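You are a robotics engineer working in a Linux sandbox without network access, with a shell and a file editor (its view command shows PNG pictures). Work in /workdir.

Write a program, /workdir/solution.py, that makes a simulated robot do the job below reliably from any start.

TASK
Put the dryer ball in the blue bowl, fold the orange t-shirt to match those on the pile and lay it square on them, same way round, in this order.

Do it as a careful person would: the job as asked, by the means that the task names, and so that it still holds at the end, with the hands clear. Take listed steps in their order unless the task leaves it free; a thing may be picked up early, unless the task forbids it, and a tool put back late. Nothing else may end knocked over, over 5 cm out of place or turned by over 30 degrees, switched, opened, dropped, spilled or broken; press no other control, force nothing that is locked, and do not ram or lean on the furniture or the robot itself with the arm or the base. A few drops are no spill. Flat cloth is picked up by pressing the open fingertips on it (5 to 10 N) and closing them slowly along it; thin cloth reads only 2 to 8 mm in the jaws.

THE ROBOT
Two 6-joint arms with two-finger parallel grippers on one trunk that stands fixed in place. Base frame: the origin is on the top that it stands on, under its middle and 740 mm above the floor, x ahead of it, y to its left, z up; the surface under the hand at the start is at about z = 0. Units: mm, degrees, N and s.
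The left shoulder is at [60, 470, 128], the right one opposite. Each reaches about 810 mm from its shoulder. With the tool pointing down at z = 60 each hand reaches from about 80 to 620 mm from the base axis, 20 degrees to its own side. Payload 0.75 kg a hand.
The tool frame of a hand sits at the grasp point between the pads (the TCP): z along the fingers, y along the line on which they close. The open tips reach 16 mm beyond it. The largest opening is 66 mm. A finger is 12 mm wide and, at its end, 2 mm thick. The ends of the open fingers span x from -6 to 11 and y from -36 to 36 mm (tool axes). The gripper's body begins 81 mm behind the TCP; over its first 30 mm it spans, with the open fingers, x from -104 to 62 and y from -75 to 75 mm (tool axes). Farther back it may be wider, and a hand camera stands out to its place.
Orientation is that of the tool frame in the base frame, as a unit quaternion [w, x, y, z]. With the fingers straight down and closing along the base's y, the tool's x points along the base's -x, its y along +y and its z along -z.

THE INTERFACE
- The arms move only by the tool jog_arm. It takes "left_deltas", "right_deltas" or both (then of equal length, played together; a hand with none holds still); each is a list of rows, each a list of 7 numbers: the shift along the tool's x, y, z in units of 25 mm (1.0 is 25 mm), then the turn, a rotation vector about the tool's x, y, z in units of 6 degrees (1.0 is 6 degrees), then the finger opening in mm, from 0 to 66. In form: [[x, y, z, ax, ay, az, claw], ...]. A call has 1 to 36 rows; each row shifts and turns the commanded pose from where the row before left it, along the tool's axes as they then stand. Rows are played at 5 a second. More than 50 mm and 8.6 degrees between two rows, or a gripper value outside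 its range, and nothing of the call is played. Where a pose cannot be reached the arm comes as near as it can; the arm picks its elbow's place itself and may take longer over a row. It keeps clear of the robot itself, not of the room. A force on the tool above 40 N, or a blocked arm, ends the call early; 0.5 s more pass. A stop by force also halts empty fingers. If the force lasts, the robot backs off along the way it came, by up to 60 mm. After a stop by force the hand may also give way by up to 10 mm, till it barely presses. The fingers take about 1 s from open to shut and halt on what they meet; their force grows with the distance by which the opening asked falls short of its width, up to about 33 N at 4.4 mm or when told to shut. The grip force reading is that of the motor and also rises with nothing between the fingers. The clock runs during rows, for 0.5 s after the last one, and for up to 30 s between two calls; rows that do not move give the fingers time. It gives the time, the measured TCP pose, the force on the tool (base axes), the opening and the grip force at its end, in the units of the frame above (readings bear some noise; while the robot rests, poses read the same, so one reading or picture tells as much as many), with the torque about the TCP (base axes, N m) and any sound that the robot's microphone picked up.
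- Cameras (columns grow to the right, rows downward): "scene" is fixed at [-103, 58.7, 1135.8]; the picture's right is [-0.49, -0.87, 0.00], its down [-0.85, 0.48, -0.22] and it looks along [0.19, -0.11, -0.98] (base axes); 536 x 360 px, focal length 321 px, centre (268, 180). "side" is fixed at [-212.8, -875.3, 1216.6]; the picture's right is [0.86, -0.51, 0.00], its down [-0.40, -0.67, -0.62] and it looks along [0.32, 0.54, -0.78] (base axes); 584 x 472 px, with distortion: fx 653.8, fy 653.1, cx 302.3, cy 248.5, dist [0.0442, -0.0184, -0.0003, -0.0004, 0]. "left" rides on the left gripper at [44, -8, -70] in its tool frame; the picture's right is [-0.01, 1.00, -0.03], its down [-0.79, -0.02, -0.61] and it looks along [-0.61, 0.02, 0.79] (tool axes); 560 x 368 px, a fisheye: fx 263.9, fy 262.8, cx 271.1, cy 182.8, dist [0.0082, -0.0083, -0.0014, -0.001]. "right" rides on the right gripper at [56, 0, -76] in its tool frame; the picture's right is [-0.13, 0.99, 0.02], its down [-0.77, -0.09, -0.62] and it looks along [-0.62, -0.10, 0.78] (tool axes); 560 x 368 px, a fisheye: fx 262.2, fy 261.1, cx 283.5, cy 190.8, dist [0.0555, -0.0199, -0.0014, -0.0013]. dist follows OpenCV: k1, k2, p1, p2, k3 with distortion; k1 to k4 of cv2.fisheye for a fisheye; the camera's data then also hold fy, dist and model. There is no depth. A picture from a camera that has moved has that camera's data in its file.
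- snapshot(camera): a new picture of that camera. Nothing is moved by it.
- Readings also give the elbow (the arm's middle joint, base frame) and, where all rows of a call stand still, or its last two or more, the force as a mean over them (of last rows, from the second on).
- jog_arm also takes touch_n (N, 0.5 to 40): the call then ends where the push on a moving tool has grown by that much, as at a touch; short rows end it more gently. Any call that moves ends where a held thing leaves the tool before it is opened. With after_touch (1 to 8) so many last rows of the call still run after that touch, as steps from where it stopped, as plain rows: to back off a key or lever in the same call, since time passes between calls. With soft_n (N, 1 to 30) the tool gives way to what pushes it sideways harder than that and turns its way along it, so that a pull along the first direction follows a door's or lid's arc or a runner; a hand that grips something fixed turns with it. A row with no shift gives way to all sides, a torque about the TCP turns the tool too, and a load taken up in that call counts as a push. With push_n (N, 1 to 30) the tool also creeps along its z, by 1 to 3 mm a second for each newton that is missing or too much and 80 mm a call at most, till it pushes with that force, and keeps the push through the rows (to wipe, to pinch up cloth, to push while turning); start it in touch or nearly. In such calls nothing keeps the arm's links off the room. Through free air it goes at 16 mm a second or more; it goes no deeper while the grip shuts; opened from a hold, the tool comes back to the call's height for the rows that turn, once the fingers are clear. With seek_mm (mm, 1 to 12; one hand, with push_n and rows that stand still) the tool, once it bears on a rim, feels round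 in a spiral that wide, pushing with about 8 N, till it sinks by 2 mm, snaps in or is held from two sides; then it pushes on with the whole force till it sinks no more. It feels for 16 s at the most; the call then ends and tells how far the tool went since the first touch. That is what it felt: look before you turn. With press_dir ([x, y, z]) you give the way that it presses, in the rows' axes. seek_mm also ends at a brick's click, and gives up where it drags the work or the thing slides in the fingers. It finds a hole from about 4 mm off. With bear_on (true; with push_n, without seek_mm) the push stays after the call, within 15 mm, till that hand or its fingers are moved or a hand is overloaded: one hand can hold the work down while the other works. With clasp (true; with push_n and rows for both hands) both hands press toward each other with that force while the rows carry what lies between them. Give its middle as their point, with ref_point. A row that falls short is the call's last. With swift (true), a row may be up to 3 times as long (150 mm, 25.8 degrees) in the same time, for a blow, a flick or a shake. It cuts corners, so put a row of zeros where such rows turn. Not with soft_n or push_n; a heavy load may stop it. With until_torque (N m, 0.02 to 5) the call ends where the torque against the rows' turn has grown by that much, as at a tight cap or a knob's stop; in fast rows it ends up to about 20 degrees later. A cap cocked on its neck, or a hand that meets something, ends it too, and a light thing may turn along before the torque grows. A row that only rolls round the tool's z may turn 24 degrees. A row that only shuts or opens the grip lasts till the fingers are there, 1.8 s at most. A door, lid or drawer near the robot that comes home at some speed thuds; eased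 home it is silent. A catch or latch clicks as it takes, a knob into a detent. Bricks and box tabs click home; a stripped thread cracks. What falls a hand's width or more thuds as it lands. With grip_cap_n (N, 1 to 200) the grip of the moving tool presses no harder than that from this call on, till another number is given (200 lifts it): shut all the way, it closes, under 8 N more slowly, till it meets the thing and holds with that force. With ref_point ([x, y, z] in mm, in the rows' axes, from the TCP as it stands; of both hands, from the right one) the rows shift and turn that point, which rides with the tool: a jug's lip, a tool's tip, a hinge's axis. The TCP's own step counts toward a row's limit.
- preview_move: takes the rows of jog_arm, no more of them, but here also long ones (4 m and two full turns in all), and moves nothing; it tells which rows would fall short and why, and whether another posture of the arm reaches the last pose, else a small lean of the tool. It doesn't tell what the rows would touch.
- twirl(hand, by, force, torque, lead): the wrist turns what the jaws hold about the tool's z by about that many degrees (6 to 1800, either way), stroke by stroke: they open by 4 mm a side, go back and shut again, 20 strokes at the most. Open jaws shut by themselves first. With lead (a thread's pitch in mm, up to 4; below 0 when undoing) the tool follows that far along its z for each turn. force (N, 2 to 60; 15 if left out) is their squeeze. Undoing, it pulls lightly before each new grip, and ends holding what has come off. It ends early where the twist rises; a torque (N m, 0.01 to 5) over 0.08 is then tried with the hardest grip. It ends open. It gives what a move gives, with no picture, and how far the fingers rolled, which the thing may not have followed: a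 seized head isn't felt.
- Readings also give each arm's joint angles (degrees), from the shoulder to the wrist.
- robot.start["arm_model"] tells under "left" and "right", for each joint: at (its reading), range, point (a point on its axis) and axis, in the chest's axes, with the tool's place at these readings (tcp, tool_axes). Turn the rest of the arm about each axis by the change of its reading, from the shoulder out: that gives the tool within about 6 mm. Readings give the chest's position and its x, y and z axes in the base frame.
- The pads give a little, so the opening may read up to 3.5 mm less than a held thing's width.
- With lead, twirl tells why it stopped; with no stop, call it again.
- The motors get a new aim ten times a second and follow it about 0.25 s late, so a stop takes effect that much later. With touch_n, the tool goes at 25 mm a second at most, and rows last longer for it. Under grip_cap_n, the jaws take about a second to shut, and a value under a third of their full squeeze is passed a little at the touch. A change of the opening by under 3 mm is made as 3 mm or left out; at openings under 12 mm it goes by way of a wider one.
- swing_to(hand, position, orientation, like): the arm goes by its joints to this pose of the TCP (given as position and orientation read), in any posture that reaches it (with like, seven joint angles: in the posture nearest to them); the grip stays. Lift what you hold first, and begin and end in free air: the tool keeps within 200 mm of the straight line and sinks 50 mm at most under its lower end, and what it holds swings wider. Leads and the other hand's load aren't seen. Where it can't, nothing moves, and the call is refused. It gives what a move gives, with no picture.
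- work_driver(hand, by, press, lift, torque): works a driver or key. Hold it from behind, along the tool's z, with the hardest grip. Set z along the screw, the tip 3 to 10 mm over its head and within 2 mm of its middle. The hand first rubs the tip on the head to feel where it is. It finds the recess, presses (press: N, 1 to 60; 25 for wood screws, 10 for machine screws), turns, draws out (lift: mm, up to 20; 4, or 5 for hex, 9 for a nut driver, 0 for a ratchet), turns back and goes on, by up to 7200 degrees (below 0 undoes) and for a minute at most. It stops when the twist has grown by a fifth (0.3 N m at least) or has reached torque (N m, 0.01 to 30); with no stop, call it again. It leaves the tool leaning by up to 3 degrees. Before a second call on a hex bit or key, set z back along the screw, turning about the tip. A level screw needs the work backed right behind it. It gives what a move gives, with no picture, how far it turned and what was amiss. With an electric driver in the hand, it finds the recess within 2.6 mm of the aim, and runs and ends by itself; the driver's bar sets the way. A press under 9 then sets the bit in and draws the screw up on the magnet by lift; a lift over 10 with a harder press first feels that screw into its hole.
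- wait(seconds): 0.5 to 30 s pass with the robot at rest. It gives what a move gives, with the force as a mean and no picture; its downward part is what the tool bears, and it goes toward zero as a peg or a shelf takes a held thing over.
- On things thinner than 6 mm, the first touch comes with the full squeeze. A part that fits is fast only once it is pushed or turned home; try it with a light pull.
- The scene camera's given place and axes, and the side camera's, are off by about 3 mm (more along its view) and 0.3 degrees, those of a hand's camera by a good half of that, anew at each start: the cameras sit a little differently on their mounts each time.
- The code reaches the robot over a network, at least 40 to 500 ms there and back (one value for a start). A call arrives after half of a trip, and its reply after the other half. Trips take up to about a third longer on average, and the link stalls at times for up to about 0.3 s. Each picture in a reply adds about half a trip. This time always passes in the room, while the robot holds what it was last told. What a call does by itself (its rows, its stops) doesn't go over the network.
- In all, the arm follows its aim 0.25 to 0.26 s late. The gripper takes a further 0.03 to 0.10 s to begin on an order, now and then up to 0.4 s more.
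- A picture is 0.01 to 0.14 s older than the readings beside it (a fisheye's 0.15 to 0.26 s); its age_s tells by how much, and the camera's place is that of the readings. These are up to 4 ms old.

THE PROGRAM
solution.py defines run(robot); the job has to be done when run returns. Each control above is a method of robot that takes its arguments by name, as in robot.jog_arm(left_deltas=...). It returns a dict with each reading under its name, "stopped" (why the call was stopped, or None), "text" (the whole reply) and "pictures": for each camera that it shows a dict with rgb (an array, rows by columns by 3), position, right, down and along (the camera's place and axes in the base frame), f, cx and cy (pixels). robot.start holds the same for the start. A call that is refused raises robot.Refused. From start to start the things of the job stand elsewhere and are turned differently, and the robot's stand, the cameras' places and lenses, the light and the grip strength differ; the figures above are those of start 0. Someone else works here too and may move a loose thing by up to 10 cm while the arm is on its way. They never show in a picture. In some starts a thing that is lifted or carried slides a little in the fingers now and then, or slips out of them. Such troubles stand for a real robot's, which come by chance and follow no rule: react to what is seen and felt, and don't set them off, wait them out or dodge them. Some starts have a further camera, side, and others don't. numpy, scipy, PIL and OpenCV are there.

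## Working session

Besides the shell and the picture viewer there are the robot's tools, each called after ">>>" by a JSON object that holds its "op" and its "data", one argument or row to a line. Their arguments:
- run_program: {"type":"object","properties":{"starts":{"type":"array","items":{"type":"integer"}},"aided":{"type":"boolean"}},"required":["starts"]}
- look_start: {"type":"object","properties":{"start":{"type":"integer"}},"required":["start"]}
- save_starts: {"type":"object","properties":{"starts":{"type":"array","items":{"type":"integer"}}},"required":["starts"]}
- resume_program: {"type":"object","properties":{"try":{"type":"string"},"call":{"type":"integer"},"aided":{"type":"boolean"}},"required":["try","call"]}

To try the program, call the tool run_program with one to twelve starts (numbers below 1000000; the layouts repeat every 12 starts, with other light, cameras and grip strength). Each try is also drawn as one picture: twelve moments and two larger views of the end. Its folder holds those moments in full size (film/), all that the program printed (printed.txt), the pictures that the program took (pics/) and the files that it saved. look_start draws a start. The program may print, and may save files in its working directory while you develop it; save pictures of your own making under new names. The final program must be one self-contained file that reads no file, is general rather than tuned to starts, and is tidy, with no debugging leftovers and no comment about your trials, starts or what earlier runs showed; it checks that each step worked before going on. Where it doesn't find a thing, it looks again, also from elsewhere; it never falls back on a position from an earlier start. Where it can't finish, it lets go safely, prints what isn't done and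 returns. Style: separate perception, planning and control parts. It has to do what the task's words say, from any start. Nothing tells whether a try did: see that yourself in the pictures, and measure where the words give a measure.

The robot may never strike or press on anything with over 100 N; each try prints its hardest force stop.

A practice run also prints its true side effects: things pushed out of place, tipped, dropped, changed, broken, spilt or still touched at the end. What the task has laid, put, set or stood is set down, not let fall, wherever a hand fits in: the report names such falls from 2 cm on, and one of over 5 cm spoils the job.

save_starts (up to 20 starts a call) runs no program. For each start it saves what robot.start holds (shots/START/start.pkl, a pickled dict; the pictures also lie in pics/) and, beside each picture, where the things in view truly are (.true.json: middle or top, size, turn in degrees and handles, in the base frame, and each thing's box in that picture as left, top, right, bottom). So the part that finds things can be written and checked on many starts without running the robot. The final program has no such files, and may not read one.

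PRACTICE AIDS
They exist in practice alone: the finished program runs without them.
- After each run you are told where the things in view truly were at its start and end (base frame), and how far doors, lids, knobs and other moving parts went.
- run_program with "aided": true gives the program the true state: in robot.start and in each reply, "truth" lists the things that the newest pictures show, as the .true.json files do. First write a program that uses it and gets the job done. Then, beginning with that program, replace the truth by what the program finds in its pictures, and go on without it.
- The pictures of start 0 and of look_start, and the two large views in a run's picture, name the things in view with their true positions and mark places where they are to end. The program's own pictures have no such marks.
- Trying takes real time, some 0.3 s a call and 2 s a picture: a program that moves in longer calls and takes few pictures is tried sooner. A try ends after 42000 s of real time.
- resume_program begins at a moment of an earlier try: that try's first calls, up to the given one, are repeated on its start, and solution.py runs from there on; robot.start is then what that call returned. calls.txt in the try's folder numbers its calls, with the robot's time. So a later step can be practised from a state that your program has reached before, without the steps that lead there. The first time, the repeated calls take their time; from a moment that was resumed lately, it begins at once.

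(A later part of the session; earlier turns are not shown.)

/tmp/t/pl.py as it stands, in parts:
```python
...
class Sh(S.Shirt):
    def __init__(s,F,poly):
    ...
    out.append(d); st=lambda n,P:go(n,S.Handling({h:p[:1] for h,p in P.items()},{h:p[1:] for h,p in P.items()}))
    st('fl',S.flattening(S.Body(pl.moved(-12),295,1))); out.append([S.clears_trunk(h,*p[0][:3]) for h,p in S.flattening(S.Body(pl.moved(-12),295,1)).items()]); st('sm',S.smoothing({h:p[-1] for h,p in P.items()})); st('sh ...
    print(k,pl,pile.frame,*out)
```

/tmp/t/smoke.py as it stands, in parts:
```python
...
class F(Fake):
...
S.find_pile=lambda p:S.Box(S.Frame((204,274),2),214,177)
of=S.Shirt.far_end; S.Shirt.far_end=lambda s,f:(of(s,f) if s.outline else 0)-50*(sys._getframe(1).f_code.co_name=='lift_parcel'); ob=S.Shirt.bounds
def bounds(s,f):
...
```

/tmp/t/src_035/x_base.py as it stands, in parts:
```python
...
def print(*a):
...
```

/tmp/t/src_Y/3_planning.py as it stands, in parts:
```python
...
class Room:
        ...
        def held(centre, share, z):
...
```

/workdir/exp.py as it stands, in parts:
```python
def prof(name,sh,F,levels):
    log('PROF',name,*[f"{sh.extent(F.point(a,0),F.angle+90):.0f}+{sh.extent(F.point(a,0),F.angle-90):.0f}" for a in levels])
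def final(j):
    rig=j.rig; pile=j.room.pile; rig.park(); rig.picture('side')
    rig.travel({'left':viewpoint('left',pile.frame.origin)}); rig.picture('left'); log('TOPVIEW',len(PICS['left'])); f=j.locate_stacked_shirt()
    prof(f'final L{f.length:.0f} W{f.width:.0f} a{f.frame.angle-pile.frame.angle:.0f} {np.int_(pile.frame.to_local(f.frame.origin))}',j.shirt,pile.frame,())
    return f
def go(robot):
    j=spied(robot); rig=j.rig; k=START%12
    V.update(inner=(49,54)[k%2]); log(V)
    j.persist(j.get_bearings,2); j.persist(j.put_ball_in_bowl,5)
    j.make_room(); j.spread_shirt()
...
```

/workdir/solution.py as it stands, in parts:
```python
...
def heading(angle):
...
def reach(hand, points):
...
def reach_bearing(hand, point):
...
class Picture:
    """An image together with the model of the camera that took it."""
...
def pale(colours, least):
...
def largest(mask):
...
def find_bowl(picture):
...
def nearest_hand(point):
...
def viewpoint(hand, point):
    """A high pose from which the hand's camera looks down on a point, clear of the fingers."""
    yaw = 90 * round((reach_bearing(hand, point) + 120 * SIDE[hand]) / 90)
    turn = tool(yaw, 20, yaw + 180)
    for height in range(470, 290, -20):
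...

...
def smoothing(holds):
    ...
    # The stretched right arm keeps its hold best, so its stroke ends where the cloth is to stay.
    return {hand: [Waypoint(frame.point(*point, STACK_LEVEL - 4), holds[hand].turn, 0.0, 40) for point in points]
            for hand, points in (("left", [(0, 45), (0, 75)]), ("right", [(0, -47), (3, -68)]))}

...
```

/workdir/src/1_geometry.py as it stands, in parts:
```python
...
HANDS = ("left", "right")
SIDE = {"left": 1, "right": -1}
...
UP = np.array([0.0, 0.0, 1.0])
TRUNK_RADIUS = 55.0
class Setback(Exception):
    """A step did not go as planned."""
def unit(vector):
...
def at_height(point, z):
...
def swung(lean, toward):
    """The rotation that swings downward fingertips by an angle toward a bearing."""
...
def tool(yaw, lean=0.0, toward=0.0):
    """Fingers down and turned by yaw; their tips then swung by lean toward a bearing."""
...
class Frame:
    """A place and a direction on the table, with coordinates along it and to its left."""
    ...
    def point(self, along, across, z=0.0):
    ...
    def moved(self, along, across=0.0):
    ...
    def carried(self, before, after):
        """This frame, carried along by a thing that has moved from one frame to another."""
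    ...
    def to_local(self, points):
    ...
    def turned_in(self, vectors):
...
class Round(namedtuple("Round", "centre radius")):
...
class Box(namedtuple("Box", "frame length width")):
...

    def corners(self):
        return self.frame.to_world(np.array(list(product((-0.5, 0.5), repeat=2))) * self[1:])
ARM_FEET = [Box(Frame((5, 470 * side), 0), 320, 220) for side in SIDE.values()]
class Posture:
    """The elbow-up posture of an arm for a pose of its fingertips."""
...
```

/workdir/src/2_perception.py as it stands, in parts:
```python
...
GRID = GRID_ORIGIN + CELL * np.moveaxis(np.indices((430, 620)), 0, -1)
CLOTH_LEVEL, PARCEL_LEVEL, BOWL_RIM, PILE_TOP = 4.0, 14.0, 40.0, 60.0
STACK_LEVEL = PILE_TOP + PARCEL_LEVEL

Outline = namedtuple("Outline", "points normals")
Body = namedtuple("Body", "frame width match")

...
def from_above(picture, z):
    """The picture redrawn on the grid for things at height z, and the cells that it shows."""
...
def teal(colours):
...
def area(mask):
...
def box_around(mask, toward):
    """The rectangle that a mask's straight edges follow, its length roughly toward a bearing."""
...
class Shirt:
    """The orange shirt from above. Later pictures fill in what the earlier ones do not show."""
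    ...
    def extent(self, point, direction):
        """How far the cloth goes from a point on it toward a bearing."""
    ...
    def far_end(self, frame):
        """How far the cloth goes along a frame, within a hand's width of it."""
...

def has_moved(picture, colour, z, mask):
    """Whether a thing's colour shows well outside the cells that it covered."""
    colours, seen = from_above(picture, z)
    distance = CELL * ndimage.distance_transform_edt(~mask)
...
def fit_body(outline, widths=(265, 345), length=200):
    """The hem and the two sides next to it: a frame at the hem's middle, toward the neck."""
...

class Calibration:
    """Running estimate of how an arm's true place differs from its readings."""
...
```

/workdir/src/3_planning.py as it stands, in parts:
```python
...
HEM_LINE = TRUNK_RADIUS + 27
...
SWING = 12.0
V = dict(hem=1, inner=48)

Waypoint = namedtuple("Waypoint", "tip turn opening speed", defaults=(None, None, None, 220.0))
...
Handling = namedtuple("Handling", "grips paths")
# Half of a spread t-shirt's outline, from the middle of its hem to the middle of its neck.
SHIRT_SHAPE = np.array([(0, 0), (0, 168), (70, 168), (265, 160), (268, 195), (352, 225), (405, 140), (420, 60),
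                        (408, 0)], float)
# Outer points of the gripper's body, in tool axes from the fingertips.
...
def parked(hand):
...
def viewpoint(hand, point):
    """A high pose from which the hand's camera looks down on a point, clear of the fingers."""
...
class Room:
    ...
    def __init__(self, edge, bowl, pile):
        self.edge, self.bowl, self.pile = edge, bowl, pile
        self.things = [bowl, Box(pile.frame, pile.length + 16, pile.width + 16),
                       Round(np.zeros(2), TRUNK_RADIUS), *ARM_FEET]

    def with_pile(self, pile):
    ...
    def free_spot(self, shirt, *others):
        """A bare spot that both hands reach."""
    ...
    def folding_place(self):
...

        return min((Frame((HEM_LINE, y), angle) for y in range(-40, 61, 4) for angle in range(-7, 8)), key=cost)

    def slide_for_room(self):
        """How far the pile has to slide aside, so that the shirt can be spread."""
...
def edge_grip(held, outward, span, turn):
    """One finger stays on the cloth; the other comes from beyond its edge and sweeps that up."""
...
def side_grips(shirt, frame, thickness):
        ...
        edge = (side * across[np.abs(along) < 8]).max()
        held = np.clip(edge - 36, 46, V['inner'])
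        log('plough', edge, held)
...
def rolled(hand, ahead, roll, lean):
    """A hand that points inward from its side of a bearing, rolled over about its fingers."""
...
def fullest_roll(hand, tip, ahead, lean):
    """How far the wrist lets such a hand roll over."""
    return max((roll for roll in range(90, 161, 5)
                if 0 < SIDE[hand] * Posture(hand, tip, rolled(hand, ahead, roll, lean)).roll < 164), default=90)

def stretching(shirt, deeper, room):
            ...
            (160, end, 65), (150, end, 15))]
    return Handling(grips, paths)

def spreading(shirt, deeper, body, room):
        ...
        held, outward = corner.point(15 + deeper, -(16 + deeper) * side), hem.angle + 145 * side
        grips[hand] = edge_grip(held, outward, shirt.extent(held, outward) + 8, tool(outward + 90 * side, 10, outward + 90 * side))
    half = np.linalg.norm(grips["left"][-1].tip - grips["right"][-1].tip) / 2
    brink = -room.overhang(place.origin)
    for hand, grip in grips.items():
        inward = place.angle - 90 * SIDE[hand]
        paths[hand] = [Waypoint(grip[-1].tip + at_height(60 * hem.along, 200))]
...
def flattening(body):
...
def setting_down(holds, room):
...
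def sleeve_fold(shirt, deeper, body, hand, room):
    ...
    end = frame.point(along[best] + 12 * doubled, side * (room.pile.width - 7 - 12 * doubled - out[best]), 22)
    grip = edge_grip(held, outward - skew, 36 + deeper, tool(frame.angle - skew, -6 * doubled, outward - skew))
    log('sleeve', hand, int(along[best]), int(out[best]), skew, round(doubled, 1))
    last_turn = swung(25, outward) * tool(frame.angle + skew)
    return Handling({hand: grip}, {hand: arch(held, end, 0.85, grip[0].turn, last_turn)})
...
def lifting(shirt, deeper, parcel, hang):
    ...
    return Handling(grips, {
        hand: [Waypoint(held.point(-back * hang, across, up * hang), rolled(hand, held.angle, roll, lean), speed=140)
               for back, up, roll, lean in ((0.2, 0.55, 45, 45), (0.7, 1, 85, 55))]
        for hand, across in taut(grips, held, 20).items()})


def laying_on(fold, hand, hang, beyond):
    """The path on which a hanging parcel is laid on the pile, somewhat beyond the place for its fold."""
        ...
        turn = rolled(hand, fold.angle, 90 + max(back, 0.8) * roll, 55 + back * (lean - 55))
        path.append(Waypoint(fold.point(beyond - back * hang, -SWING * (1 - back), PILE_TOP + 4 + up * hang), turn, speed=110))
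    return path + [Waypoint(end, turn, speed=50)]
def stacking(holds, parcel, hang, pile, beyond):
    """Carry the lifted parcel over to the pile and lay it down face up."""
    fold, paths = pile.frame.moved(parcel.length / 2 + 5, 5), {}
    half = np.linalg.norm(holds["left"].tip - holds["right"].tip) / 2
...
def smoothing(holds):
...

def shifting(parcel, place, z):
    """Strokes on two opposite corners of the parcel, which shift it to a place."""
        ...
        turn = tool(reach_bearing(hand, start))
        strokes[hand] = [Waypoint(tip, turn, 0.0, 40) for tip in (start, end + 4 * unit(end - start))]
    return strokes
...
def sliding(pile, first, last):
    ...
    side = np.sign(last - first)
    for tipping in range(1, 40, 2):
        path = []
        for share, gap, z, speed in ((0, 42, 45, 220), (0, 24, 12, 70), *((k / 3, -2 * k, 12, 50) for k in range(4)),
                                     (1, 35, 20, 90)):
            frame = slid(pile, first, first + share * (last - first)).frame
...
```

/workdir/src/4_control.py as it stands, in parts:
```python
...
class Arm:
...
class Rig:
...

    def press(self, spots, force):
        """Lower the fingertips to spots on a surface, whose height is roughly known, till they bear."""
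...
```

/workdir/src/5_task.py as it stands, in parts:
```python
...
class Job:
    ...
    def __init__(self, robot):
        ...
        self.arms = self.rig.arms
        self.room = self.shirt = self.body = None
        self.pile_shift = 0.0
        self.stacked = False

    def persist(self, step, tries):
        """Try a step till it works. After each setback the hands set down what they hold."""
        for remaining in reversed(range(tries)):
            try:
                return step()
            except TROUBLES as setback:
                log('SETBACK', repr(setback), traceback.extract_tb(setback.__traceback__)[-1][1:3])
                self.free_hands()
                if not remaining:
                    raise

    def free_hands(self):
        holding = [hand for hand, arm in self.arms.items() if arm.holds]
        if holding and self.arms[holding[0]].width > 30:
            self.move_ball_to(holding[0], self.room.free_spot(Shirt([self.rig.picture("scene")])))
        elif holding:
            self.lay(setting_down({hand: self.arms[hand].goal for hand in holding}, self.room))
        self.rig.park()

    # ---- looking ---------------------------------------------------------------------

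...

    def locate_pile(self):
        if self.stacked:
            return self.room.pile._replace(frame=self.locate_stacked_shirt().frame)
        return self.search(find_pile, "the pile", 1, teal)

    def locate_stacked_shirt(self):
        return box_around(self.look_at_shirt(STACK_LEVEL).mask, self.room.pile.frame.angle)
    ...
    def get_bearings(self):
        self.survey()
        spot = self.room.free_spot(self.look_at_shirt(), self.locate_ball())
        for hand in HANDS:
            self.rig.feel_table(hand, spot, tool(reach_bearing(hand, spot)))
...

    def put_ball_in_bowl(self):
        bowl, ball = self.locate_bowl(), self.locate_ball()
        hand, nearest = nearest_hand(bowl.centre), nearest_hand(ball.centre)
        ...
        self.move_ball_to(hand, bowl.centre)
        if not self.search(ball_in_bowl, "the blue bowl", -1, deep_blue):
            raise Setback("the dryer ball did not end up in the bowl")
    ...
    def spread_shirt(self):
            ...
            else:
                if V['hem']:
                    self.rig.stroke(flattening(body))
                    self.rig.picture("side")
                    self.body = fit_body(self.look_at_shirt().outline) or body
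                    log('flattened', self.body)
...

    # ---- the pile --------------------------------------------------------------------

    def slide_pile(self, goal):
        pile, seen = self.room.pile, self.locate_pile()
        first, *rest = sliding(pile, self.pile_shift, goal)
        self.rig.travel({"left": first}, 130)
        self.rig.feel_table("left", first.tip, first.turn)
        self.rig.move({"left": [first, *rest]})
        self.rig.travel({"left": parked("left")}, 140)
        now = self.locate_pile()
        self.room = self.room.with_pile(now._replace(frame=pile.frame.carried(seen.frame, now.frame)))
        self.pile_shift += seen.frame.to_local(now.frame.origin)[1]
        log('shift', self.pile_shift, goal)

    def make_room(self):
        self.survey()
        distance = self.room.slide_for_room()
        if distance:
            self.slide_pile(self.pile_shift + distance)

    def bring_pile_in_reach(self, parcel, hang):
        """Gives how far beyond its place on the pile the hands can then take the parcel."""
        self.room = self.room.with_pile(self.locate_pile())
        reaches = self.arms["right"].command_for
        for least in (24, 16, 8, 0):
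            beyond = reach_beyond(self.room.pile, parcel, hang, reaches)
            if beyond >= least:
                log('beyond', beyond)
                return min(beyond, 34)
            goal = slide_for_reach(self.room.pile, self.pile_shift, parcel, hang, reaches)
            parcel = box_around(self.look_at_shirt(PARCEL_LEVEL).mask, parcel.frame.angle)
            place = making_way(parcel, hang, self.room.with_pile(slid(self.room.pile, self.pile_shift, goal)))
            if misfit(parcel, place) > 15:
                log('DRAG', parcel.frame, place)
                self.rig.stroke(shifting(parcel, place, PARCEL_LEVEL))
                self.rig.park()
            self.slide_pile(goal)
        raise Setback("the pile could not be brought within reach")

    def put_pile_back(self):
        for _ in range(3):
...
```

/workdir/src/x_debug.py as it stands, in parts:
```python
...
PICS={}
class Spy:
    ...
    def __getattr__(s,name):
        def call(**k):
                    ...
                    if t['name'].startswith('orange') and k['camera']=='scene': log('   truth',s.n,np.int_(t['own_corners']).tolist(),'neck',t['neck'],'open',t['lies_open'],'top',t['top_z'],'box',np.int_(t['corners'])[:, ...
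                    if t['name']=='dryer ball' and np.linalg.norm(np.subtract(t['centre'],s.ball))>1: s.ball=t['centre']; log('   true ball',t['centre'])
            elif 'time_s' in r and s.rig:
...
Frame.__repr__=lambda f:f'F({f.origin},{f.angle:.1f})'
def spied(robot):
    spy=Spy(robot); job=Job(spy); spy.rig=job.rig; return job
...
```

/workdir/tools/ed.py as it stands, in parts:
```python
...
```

```bash
cd /workdir; cp -r src /tmp/t/src_036; cp exp.py /tmp/t/src_036/; python - <<'E'
import sys,re; sys.path.insert(0,'tools')
from ed import *
# ---- strip the logging
for k in 'qpct':
    p=path(k); s=open(p).read()
    s=re.sub(r'^ *log\(.*\n','',s,flags=re.M); s=re.sub(r'^ *self\.rig\.picture\("side"\)\n','',s,flags=re.M)
    open(p,'w').write(s)
sub('p',"V = dict(hem=1, inner=48)\n","")
sub('p',"V['inner']","51")
sub('t',"""                if V['hem']:
                    self.rig.stroke(flattening(body))
                    self.body = fit_body(self.look_at_shirt().outline) or body
""","""                self.rig.stroke(flattening(body))
                self.body = fit_body(self.look_at_shirt().outline) or body
""")
between('t','        self.room = self.shirt = self.body = None','    # ---- looking','''        self.room = self.shirt = self.body = None
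        self.pile_home = self.top_shirt = None

    def persist(self, step, tries):
        """Try a step till it works. After each setback the hands set down what they hold."""
        for remaining in reversed(range(tries)):
            try:
                return step()
            except TROUBLES:
                self.free_hands()
                if not remaining:
                    raise

    def free_hands(self):
        for _ in range(3):
            holding = [hand for hand, arm in self.arms.items() if arm.holds]
            with suppress(*TROUBLES):
                if holding and self.arms[holding[0]].width > 35:
                    self.move_ball_to(holding[0], self.room.free_spot(Shirt([self.rig.picture("scene")])))
                elif holding:
                    self.lay(setting_down({hand: self.arms[hand].goal for hand in holding}, self.room))
                return self.rig.park()

''')
between('t','    def locate_pile(self)','    def locate_stacked_shirt','''    def locate_pile(self):
        return self.search(find_pile, "the pile", 1, teal)

''')
sub('t','''        self.survey()
        spot =''','''        self.survey()
        self.pile_home = self.room.pile.frame
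        spot =''')
between('t','    # ---- the pile','','''    # ---- the pile --------------------------------------------------------------------

    def track_pile(self):
        """Look how far the pile is from home. Once covered, it has moved as the shirt on top has."""
        if self.top_shirt is None:
            pile = self.locate_pile()
        else:
            pile, before, self.top_shirt = self.room.pile, self.top_shirt, self.locate_stacked_shirt()
            pile = pile._replace(frame=pile.frame.carried(before.frame, self.top_shirt.frame))
        self.room = self.room.with_pile(pile)
        return self.pile_home.to_local(pile.frame.origin)[1]

    def slide_pile(self, shift, goal):
        first, *rest = sliding(self.room.pile, shift, goal)
        self.rig.travel({"left": first}, 130)
        self.rig.feel_table("left", first.tip, first.turn)
        self.rig.move({"left": [first, *rest]})
        self.rig.travel({"left": parked("left")}, 140)

    def make_room(self):
        self.survey()
        distance = self.room.slide_for_room()
        if distance:
            shift = self.track_pile()
            self.slide_pile(shift, shift + distance)
            self.track_pile()

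    def bring_pile_in_reach(self, parcel, hang):
        """Gives how far beyond its place on the pile the hands can then take the parcel."""
        reaches = self.arms["right"].command_for
        for least in (24, 16, 8, 0):
            shift = self.track_pile()
            beyond = reach_beyond(self.room.pile, parcel, hang, reaches)
            if beyond >= least:
                return min(beyond, 34)
            goal = slide_for_reach(self.room.pile, shift, parcel, hang, reaches)
            parcel = box_around(self.look_at_shirt(PARCEL_LEVEL).mask, parcel.frame.angle)
            place = making_way(parcel, hang, self.room.with_pile(slid(self.room.pile, shift, goal)))
            if np.linalg.norm(place.origin - parcel.frame.origin) > 15:
                self.rig.stroke(shifting(parcel, place, PARCEL_LEVEL))
                self.rig.park()
            self.slide_pile(shift, goal)
        raise Setback("the pile could not be brought within reach")

    def put_pile_back(self):
        for tolerance in (18, 18, 25, 35):
            shift = self.track_pile()
            if abs(shift) < tolerance:
                return
            self.slide_pile(shift, 0)
        raise Setback("the pile did not slide back")

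    def lift_parcel(self, parcel, hang, inset):
        """Gives the hands' holds; None, with the parcel laid back, if its lower half stayed behind
        or the pile was moved meanwhile.
        """
        pile = teal(from_above(self.rig.picture("scene"), PILE_TOP)[0])
        handling = self.take(lambda cloth, deeper: lifting(cloth, deeper + inset, parcel, hang),
                             PARCEL_LEVEL, 4)
        holds = self.carry(handling.paths)
        picture = self.rig.picture("scene")
        whole = Shirt([picture], PARCEL_LEVEL).far_end(parcel.frame) < parcel.length / 2 - 12
        if whole and not has_moved(picture, teal, PILE_TOP, pile):
            return holds
        self.lay(laying_back(handling))
        return None

    def stack(self, parcel, hang):
        for inset in (0, 8, 16):
            beyond = self.persist(lambda: self.bring_pile_in_reach(parcel, hang - inset), 3)
            holds = self.lift_parcel(parcel, hang - inset, inset)
            if holds:
                break
        else:
            raise Setback("the folded t-shirt could not be lifted whole")
        holds = self.carry(stacking(holds, parcel, hang - inset, self.room.pile, beyond))
        self.rig.catch_up(self.room.pile.frame.along)
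        self.rig.let_go(HANDS)
        with suppress(Setback):
            self.rig.stroke(smoothing(holds))
        self.top_shirt = self.persist(self.locate_stacked_shirt, 2)

    def fold_and_stack(self):
        self.make_room()
        self.spread_shirt()
        for hand in HANDS:
            self.fold_side(hand)
        self.stack(*self.fold_in_half())

    def square_up(self):
        """Shift the folded shirt if it lies off the pile's middle, and check how it lies."""
        pile = self.room.pile
        for _ in range(3):
            if np.abs(pile.frame.to_local(self.top_shirt.frame.origin)).max() < 16:
                break
            self.rig.stroke(shifting(self.top_shirt, pile.frame, STACK_LEVEL))
            self.top_shirt = self.locate_stacked_shirt()
        if not shows_front(self.shirt, self.top_shirt):
            raise Setback("the folded t-shirt does not lie the same way round as the others")
        if np.abs(np.subtract(self.shirt.edges(pile.frame), pile.edges())).max() > 25:
            raise Setback("the folded t-shirt's edges do not match the pile's")


def run(robot):
    job = Job(robot)
    steps = [("finding the things on the table", job.get_bearings, 2),
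             ("putting the dryer ball in the blue bowl", job.put_ball_in_bowl, 5),
             ("folding the t-shirt and laying it on the pile", job.fold_and_stack, 2),
             ("squaring the t-shirt up", job.square_up, 1)]
''')
E
grep -n "bounds\|misfit" src/[1-5]*.py; awk 'length>110{print FILENAME":"FNR": "length}' src/[1-5]*.py
```

```text
src/2_perception.py:271:    def bounds(self, frame):
src/3_planning.py:388:def misfit(parcel, place):
src/3_planning.py:18: 111
src/3_planning.py:140: 112
src/3_planning.py:202: 112
src/3_planning.py:234: 131
src/3_planning.py:240: 127
src/3_planning.py:241: 112
src/3_planning.py:242: 128
src/3_planning.py:298: 111
src/3_planning.py:351: 117
src/3_planning.py:365: 127
src/3_planning.py:384: 113
src/3_planning.py:448: 117
```

```bash
cd /workdir; python - <<'E'
import sys,re; sys.path.insert(0,'tools')
from ed import *
between('t','def run(robot)','','''def run(robot):
    job = Job(robot)
    steps = [("finding the things on the table", job.get_bearings, 2),
             ("putting the dryer ball in the blue bowl", job.put_ball_in_bowl, 5),
             ("folding the t-shirt and laying it on the pile", job.fold_and_stack, 2),
             ("squaring the t-shirt up on the pile", job.square_up, 1)]
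    while steps and job.attempt(*steps[0]):
        del steps[0]
    for name, _, _ in steps[1:]:
        print(f"Not done: {name}.")
    if job.pile_home:
        job.attempt("leaving the pile in its place", job.put_pile_back, 2)
''')
sub('t','''    def persist(self''','''    def attempt(self, name, step, tries):
        try:
            self.persist(step, tries)
        except TROUBLES as trouble:
            print(f"Not done: {name} ({trouble}).")
            return False
        return True

    def persist(self''')
sub('t','''        self.rig.catch_up(self.room.pile.frame.along)
''','''        with suppress(Setback):
            self.rig.catch_up(self.room.pile.frame.along)
''')
sub('t','''        if np.abs(np.subtract(self.shirt.edges(pile.frame), pile.edges())).max() > 25:''','''        if np.abs(pile.frame.turned_in(self.top_shirt.corners() - pile.grown(PILE_RIM).corners())).max() > 25:''')
sub('t','''        holds = self.carry(handling.paths)
        picture =''','''        parcel = box_around(self.shirt.mask, parcel.frame.angle)
        holds = self.carry(handling.paths)
        picture =''')
sub('t','''        """Gives the hands' holds; None, with the parcel laid back, if its lower half stayed behind
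        or the pile was moved meanwhile.
        """''','''        """Lift the parcel and give the hands' holds.

        If its lower half stays behind, or the pile is moved meanwhile, lay it back and give None.
        """''')
sub('t','''    def put_ball_in_bowl(self):
''','''    def ball_is_home(self):
        return self.search(ball_in_bowl, "the blue bowl", -1, deep_blue)

    def put_ball_in_bowl(self):
        if self.ball_is_home():
            return
''')
sub('t','''        if not self.search(ball_in_bowl, "the blue bowl", -1, deep_blue):''','''        if not self.ball_is_home():''')
sub('g','''    def corners(self):''','''    def grown(self, margin):
        return Box(self.frame, self.length + 2 * margin, self.width + 2 * margin)

    def corners(self):''')
sub('q','''STACK_LEVEL = PILE_TOP + PARCEL_LEVEL
''','''STACK_LEVEL = PILE_TOP + PARCEL_LEVEL
# How far the pile's rounded edges reach beyond the flat top that is measured.
PILE_RIM = 8.0
''')
sub('p','''        self.things = [bowl, Box(pile.frame, pile.length + 16, pile.width + 16),
                       Round(np.zeros(2), TRUNK_RADIUS), *ARM_FEET]''','''        self.things = [bowl, pile.grown(PILE_RIM), Round(np.zeros(2), TRUNK_RADIUS), *ARM_FEET]''')
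between('q','''
    def bounds(self''','''

def has_moved''','')
sub('q','''class Calibration:''','''def shows_front(shirt, parcel):
    """Whether the folded shirt's print is on top, and toward the end that its frame points to."""
    return area(shirt.printed) > 800 and parcel.frame.to_local(GRID[shirt.printed].mean(axis=0))[0] > 0


class Calibration:''')
between('p','def misfit','def shifting','')
sub('p','end + 4 * unit(end - start)','end + 8 * unit(end - start)')
sub('p','''def laying_on(''','''def laying_back(handling):
    """Undo the lifting of the parcel."""
    return {hand: [handling.paths[hand][0], grip[-1]._replace(tip=grip[-1].tip + 14 * UP, speed=100)]
            for hand, grip in handling.grips.items()}


def laying_on(''')
sub('p','pile.frame.moved(parcel.length / 2 + 5, 5)','pile.frame.moved(parcel.length / 2 + 5, 3)')
sub('c','''    def press(self''','''    def catch_up(self, direction):
        """Make up for how far friction has left the hands behind along a direction on the table."""
        way = at_height(direction, 0)
        self.move({hand: [Waypoint(arm.goal.tip + way * (way @ (arm.goal.tip - arm.tip)), speed=40)]
                   for hand, arm in self.arms.items()})

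    def press(self''')
# ---- long lines
sub('p','''SHIRT_SHAPE = np.array([(0, 0), (0, 168), (70, 168), (265, 160), (268, 195), (352, 225), (405, 140), (420, 60),
                        (408, 0)], float)''','''SHIRT_SHAPE = np.array([(0, 0), (0, 168), (70, 168), (265, 160), (268, 195), (352, 225), (405, 140),
                        (420, 60), (408, 0)], float)''')
sub('p','''        return min((Frame((HEM_LINE, y), angle) for y in range(-40, 61, 4) for angle in range(-7, 8)), key=cost)''','''        places = (Frame((HEM_LINE, y), angle) for y in range(-40, 61, 4) for angle in range(-7, 8))
        return min(places, key=cost)''')
sub('p','''    return max((roll for roll in range(90, 161, 5)
                if 0 < SIDE[hand] * Posture(hand, tip, rolled(hand, ahead, roll, lean)).roll < 164), default=90)''','''    rolls = (roll for roll in range(90, 161, 5)
             if 0 < SIDE[hand] * Posture(hand, tip, rolled(hand, ahead, roll, lean)).roll < 164)
    return max(rolls, default=90)''')
sub('p','''        grips[hand] = edge_grip(held, outward, shirt.extent(held, outward) + 8, tool(outward + 90 * side, 10, outward + 90 * side))''','''        yaw = outward + 90 * side
        grips[hand] = edge_grip(held, outward, shirt.extent(held, outward) + 8, tool(yaw, 10, yaw))''')
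between('p','''    for hand, grip in grips.items():
        inward = place.angle''','''    return Handling(grips, paths)''','''    stations = ((brink - 90, 470, 0), (brink + 30, 455, 0), (brink + 30, 250, 0), (brink - 40, 95, 10),
                (80, 55, 20), (16 + deeper, 30, 20), (8 + deeper, 11, 20))
    for hand, grip in grips.items():
        inward = place.angle - 90 * SIDE[hand]
        paths[hand] = [Waypoint(grip[-1].tip + at_height(60 * hem.along, 200))]
        paths[hand] += [Waypoint(place.point(along, half * SIDE[hand], z),
                                 swung(lean, place.angle) * tool(inward, 18, inward))
                        for along, z, lean in stations]
''')
sub('p','''    grip = edge_grip(held, outward - skew, 36 + deeper, tool(frame.angle - skew, -6 * doubled, outward - skew))
    last_turn = swung(25, outward) * tool(frame.angle + skew)
    return Handling({hand: grip}, {hand: arch(held, end, 0.85, grip[0].turn, last_turn)})''','''    first_turn = tool(frame.angle - skew, -6 * doubled, outward - skew)
    last_turn = tool(frame.angle + skew, 25, outward)
    return Handling({hand: edge_grip(held, outward - skew, 36 + deeper, first_turn)},
                    {hand: arch(held, end, 0.85, first_turn, last_turn)})''')
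sub('p','''        hand: [Waypoint(held.point(-back * hang, across, up * hang), rolled(hand, held.angle, roll, lean), speed=140)
''','''        hand: [Waypoint(held.point(-back * hang, across, up * hang),
                        rolled(hand, held.angle, roll, lean), speed=140)
''')
sub('p','''        path.append(Waypoint(fold.point(beyond - back * hang, -SWING * (1 - back), PILE_TOP + 4 + up * hang), turn, speed=110))''','''        tip = fold.point(beyond - back * hang, -SWING * (1 - back), PILE_TOP + 4 + up * hang)
        path.append(Waypoint(tip, turn, speed=110))''')
sub('p','''    for tipping in range(1, 40, 2):
        path = []
        for share, gap, z, speed in ((0, 42, 45, 220), (0, 24, 12, 70), *((k / 3, -2 * k, 12, 50) for k in range(4)),
                                     (1, 35, 20, 90)):''','''    push = [(third / 3, -2 * third, 12, 50) for third in range(4)]
    for tipping in range(1, 40, 2):
        path = []
        for share, gap, z, speed in ((0, 42, 45, 220), (0, 24, 12, 70), *push, (1, 35, 20, 90)):''')
between('x','def spied','','''def after(owner,name,fn):
    old=getattr(owner,name) if owner else globals()[name]
    def new(*a,**k):
        r=old(*a,**k); fn(r,*a); return r
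    new.__code__=new.__code__.replace(co_name='move')
    if owner: setattr(owner,name,new)
    else: globals()[name]=new
JOB=[]
def _job(r,j,robot): robot.rig=j.rig; JOB.append(j)
after(Job,'__init__',_job)
def _sb(s,*a): Exception.__init__(s,*a); log('SETBACK',*a,[f.name for f in traceback.extract_stack()[-5:-1]])
Setback.__init__=_sb
after(Job,'free_hands',lambda r,j:log('NOTE free_hands',traceback.format_exc()[-300:].replace('\\n',' ')))
after(Job,'search',lambda r,j,f,name,*a:log('found',name,r))
after(Job,'track_pile',lambda r,j:log('shift',r))
after(None,'has_moved',lambda r,p,c,*a:r and log('MOVED',c.__name__))
after(None,'fit_body',lambda r,*a:log('body',r))
after(None,'reach_beyond',lambda r,*a:log('   beyond',r))
_let=Rig.let_go
def _lg(s,h):
    who=traceback.extract_stack()[-2].name
    if who=='take': log('MISS')
    elif 'side' in s.robot.start['pictures']: s.picture('side')
    _let(s,h)
Rig.let_go=_lg
real_run=run
def run(robot):
    try: go(Spy(robot))
    except Exception as e: log('FAIL',traceback.format_exc()); print('FAIL',repr(e)[:90])
''')
sub('x',"""                    if t['name']=='dryer ball'""","""                    if t['name']=='folded t-shirt' and k['camera']=='scene': log('   slab',s.n,*t['centre'],t['yaw'])
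                    if t['name']=='dryer ball'""")
open('exp.py','w').write('''def prof(name,sh,F,levels):
    log('PROF',name,*[f"{sh.extent(F.point(a,0),F.angle+90):.0f}+{sh.extent(F.point(a,0),F.angle-90):.0f}" for a in levels])
def final(j):
    rig=j.rig; pile=j.room.pile; rig.park(); rig.picture('side')
    rig.travel({'left':viewpoint('left',np.clip(pile.frame.origin,0,(330,400)))}); rig.picture('left'); log('TOPVIEW',len(PICS['left'])); f=j.locate_stacked_shirt()
    prof(f'final L{f.length:.0f} W{f.width:.0f} a{f.frame.angle-pile.frame.angle:.0f} {np.int_(pile.frame.to_local(f.frame.origin))}',j.shirt,pile.frame,())
after(None,'drawing_in',lambda r,sh,d,b:prof('strip',sh,b.frame,(25,200,340)))
after(Job,'fold_in_half',lambda r,j:prof(f'parcel L{r[0].length:.0f} W{r[0].width:.0f} h{r[1]:.0f}',j.shirt,r[0].frame,()))
def go(robot):
    real_run(robot); final(JOB[0])
''')
E
./mk; awk 'length>110{print FILENAME":"FNR": "length}' src/[1-5]*.py; sed -i 's/int(S.misfit(parcel,w))/int(np.linalg.norm(parcel.frame.origin-w.origin))/' /tmp/t/pl.py; python /tmp/t/pl.py | grep -c FAIL; cd tools; sed -i 's/^r=F(9,\[\]); S.run(r).*/r=F(9,[]); S.run(r); j=S.Job(S.Spy(r)); j.survey(); j.slide_pile(0,-30)/; /ob=S.Shirt.bounds/s/; ob=S.Shirt.bounds//; /^def bounds/,/^S.Shirt.bounds/d' /tmp/t/smoke.py; python /tmp/t/smoke.py | cut -c1-200
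```

```text
unused ['START']
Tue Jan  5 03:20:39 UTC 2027
src/3_planning.py:397: 113
0
Not done: squaring the t-shirt up on the pile (the folded t-shirt does not lie the same way round as the others).
Not done: leaving the pile in its place (the pile did not slide back).
FAIL Setback('the left hand cannot reach [169. 435. 370.]')
body None
body Body(frame=F([412.3 -47.2],179.0), width=np.float64(315.2799987991841), match=np.float64(0.8783400476428355))
body Body(frame=F([412.3 -47.2],179.0), width=np.float64(315.2799987991841), match=np.float64(0.8783400476428355))
body Body(frame=F([ 63.1 -16.4],3.0), width=np.float64(309.78304153629244), match=np.float64(0.9071443794768025))
body Body(frame=F([ 63.1 -16.4],3.0), width=np.float64(309.78304153629244), match=np.float64(0.9071443794768025))
PROF strip 71+71 84+78 82+77
PROF parcel L209 W176 h167
shift 0.0
SETBACK the folded t-shirt does not lie the same way round as the others ['run', 'attempt', 'persist', 'square_up']
NOTE free_hands st):   File "/workdir/solution.py", line 1357, in persist     return step()   File "/workdir/solution.py", line 1682, in square_up    
shift 267.78239345204383
shift 267.78239345204383
shift 267.78239345204383
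shift 267.78239345204383
SETBACK the pile did not slide back ['run', 'attempt', 'persist', 'put_pile_back']
NOTE free_hands Traceback (most recent call last):   File "/workdir/solution.py", line 1357, in persist     return step()   File "/workdir/solution.py
shift 267.78239345204383
shift 267.78239345204383
shift 267.78239345204383
shift 267.78239345204383
SETBACK the pile did not slide back ['run', 'attempt', 'persist', 'put_pile_back']
NOTE free_hands Traceback (most recent call last):   File "/workdir/solution.py", line 1357, in persist     return step()   File "/workdir/solution.py
SETBACK the left hand cannot reach [169. 435. 370.] ['final', 'travel', 'move', '_legs']
FAIL Traceback (most recent call last):
  File "/workdir/solution.py", line 1770, in run
    try: go(Spy(robot))
         ~~^^^^^^^^^^^^
  File "/workdir/solution.py", line 1781, in go
    real_run(robot); final(JOB[0])
                     ~~~~~^^^^^^^^
  File "/workdir/solution.py", line 1776, in final
    rig.travel({'left':viewpoint('left',np.clip(pile.frame.origin,0,(330,400)))}); rig.picture('left'); log('TOPVIEW',len(PICS['left'])); f=j.locate_stacked_shirt()
    ~~~~~~~~~~^^^^^^^^^^^^^^^^^^^^^^^^^^^^^^^^^^^^^^^^^^^^^^^^^^^^^^^^^^^^^^^^^^^
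  File "/workdir/solution.py", line 1198, in travel
    self.move({hand: route(hand, self.arms[hand].goal, goal, height)
    ~~~~~~~~~^^^^^^^^^^^^^^^^^^^^^^^^^^^^^^^^^^^^^^^^^^^^^^^^^^^^^^^
               for hand, goal in goals.items()})
               ^^^^^^^^^^^^^^^^^^^^^^^^^^^^^^^^^
  File "/workdir/solution.py", line 1210, in move
    legs = {hand: self._legs(hand, path) for hand, path in paths.items()}
                  ~~~~~~~~~~^^^^^^^^^^^^
  File "/workdir/solution.py", line 1226, in _legs
    raise Setback(f"the {hand} hand cannot reach {np.round(last.tip)}")
solution.Setback: the left hand cannot reach [169. 435. 370.]
```

```bash
cd /workdir/tools; cat > /tmp/t/bb.py <<'E'
import sys,os,glob,re; sys.path[:0]=['/workdir','/workdir/tools']
from st import *
os.chdir('/tmp/t')
import solution as S
from scipy import ndimage
def a(f):
    p=S.Picture(load(f)); b=S.find_bowl(p)
    if b is None: return None
    return int(S.area(ndimage.binary_opening(S.pale(S.from_above(p,S.BOWL_RIM)[0],0.7)&(b.distance(S.GRID)<-6),iterations=3)))
print('empty',[a(sorted(glob.glob(f'/workdir/shots/{k}/pics/*scene.png'))[0]) for k in range(80)])
print('full',[a(sorted(glob.glob(d+'/pics/*scene.png'))[-1]) for r in('033','035','036') for d in dirs(r)])
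# pile-moved false positives
out=[]
for r in('035','036'):
  for d in dirs(r):
    L=open(d+'/log.txt').read().split('\n'); i=[k for k,l in enumerate(L) if l.startswith('lifted')]
    if not i: continue
    n=int(re.match(r'\[(\d+)',[l for l in L[:i[0]] if l.startswith('[')][-1]).group(1))
    fs=sorted(glob.glob(d+'/pics/*scene.png')); 
    calls=[l for l in open(d+'/calls.txt')]; ns=sum('snapshot' in l and 'scene' in l for l in calls[:n+1])
    cur,bef=S.Picture(load(fs[ns])),S.Picture(load(fs[ns-2]))
    mask=S.teal(S.from_above(bef,S.PILE_TOP)[0]); c,seen=S.from_above(cur,S.PILE_TOP); dist=2*ndimage.distance_transform_edt(~mask)
    out.append((os.path.basename(fs[ns])[:3],n,int(S.area(S.largest(ndimage.binary_opening(S.teal(c*(dist<110)[...,None])&seen))&(dist>12)))))
print(out)
E
python /tmp/t/bb.py; head -3 /workdir/runs/036_start240/calls.txt | cut -c1-100
```

```text
empty [0, 0, 0, 0, 0, 0, 0, 0, 0, 0, 0, 0, 0, 0, 0, 0, None, 0, 0, 0, 0, 0, 0, 0, 0, 0, 0, 0, 0, 0, 0, 0, 0, 0, 0, 0, 0, 0, 0, 0, None, 0, 0, 0, 0, 0, 0, 0, 0, 0, 0, 0, 0, 0, 0, 0, 0, 0, 0, 0, 0, 0, 0, 0, 0, 0, 0, 0, 0, 0, 0, 0, 0, 0, 0, 0, 0, 0, 0, 0]
full [2696, 2680, 2788, 2104, 1976, 2328, 2568, 2312, 2464, 2336, 2200, 2740, 2772, 2752, 2636, 2364, 2076, 2304, 2804, 2300, 2344, 2044, 2120, 2424, 2708, 2724, 2888, 2140, 2232, 2388, 2684, 2280, 2244, 2116, 2208, 2220]
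[('000', 166, 18660), ('000', 205, 2876), ('000', 181, 11544), ('000', 291, 924), ('000', 189, 6600), ('000', 192, 4480), ('000', 169, 2184), ('000', 192, 1680), ('000', 194, 18948), ('000', 187, 2612), ('000', 195, 16864), ('000', 182, 13636), ('000', 185, 16836), ('000', 193, 9608), ('000', 190, 22552), ('000', 186, 13344), ('000', 218, 4512), ('000', 191, 1584), ('000', 320, 0), ('000', 209, 4840), ('000', 178, 13608), ('000', 183, 0), ('000', 195, 4820)]
1 2.0 s jog_arm
2 2.3 s snapshot
3 3.0 s snapshot
```

```bash
cd /workdir/tools; python - <<'E'
import re
s=open('/tmp/t/bb.py').read()
s=s.replace("ns=sum('snapshot' in l and 'scene' in l for l in calls[:n+1])","ns=sum(l.startswith('   truth') for l in L[:i[0]])").replace("print('empty'","0 and print('empty'").replace("print('full'","0 and print('full'")
open('/tmp/t/bb.py','w').write(s)
E
python /tmp/t/bb.py; cat > /tmp/t/vp.py <<'E'
import sys; sys.path[:0]=['/workdir','/workdir/tools']
from fake import Fake
import solution as S, numpy as np
S.log=lambda *a:0
for x in range(440,40,-40):
    row=''
    for y in range(560,-561,-40):
        rig=S.Rig(Fake(0,[])); rig.park(); p=np.array([x,y]); h=S.nearest_hand(p)
        try:
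            v=S.viewpoint(h,p); rig.travel({h:v}); e=np.degrees((rig.arms[h].command[1]*v.turn.inv()).magnitude()); rig.park(); row+=' .' if e<5 else ' %d'%min(9,e//5)
        except S.Setback as e: row+=' X'
    print(x,row)
E
python /tmp/t/vp.py
```

```text
[('189', 166, 0), ('229', 205, 0), ('206', 181, 0), ('320', 291, 0), ('215', 189, 0), ('217', 192, 0), ('192', 169, 0), ('216', 192, 0), ('217', 194, 0), ('210', 187, 0), ('220', 195, 0), ('208', 182, 0), ('210', 185, 0), ('220', 193, 0), ('214', 190, 0), ('209', 186, 0), ('244', 218, 0), ('215', 191, 0), ('351', 320, 0), ('235', 209, 0), ('200', 178, 0), ('206', 183, 0), ('219', 195, 0)]
440  . . . . . . . . . . . . . . . . . . . . . . . . . . . . .
400  1 . . . . . . . . . . . . . . . . . . . . . . . . . . . 1
360  . 1 . . . . . . . . . . . . . . . . . . . . . . . . . 1 .
320  . 1 . . . . . . . . . . . . . . . . . . . . . . . . . 1 .
280  . 1 . . . . . . . . . . . . . . . . . . . . . . . . . 1 .
240  . . 1 . . . . . . . . . . . . . . . . . . . . . . . 1 . .
200  . . 3 2 1 . . . . . . . . . . . . . . . . . . . 1 2 3 . .
160  X X X X X . . . . . . . . . . . . . . . . . . . X X X X X
120  X X X X X X . . 1 1 1 . . . . . . . 1 1 1 . . X X X X X X
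80  X X X X X X 2 1 . . . . . . . . . . . . . 1 2 X X X X X X
```

```bash
cd /workdir; python - <<'E'
import sys,re; sys.path.insert(0,'tools')
from ed import *
sub('p','''    yaw = 90 * round((reach_bearing(hand, point) + 120 * SIDE[hand]) / 90)
''','''    outward = reach_bearing(hand, point)
    point = point + max(190 - reach(hand, point), 0) * heading(outward)
    yaw = 90 * round((outward + 120 * SIDE[hand]) / 90)
''')
sub('p','''    return {hand: [Waypoint(frame.point(*point, STACK_LEVEL - 4), holds[hand].turn, 0.0, 40) for point in points]
            for hand, points in (("left", [(0, 45), (0, 75)]), ("right", [(0, -47), (3, -68)]))}''','''    ends = {"left": [(0, 45), (0, 75)], "right": [(0, -47), (3, -68)]}
    return {hand: [Waypoint(frame.point(*end, STACK_LEVEL - 4), hold.turn, 0.0, 40) for end in ends[hand]]
            for hand, hold in holds.items()}''')
E
./mk; python /tmp/t/vp.py | tail -4; cd tools; python /tmp/t/smoke.py | grep -c FAIL; cat > ../mkf <<'E'
#!/bin/sh
cd /workdir; cat src/[1-5]_*.py > solution.py; python tools/lint.py solution.py; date
E
chmod +x ../mkf
```

```text
unused ['START']
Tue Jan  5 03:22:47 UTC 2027
200  . . 1 . . . . . . . . . . . . . . . . . . . . . . . 1 . .
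160  . . 1 . . . . . . . . . . . . . . . . . . . . . . . 1 . .
120  . . 1 . . . . . 1 1 1 . . . . . . . 1 1 1 . . . . . 1 . .
80  . . . . . 1 1 1 . . . . . . . . . . . . . 1 1 1 . . . . .
0
```

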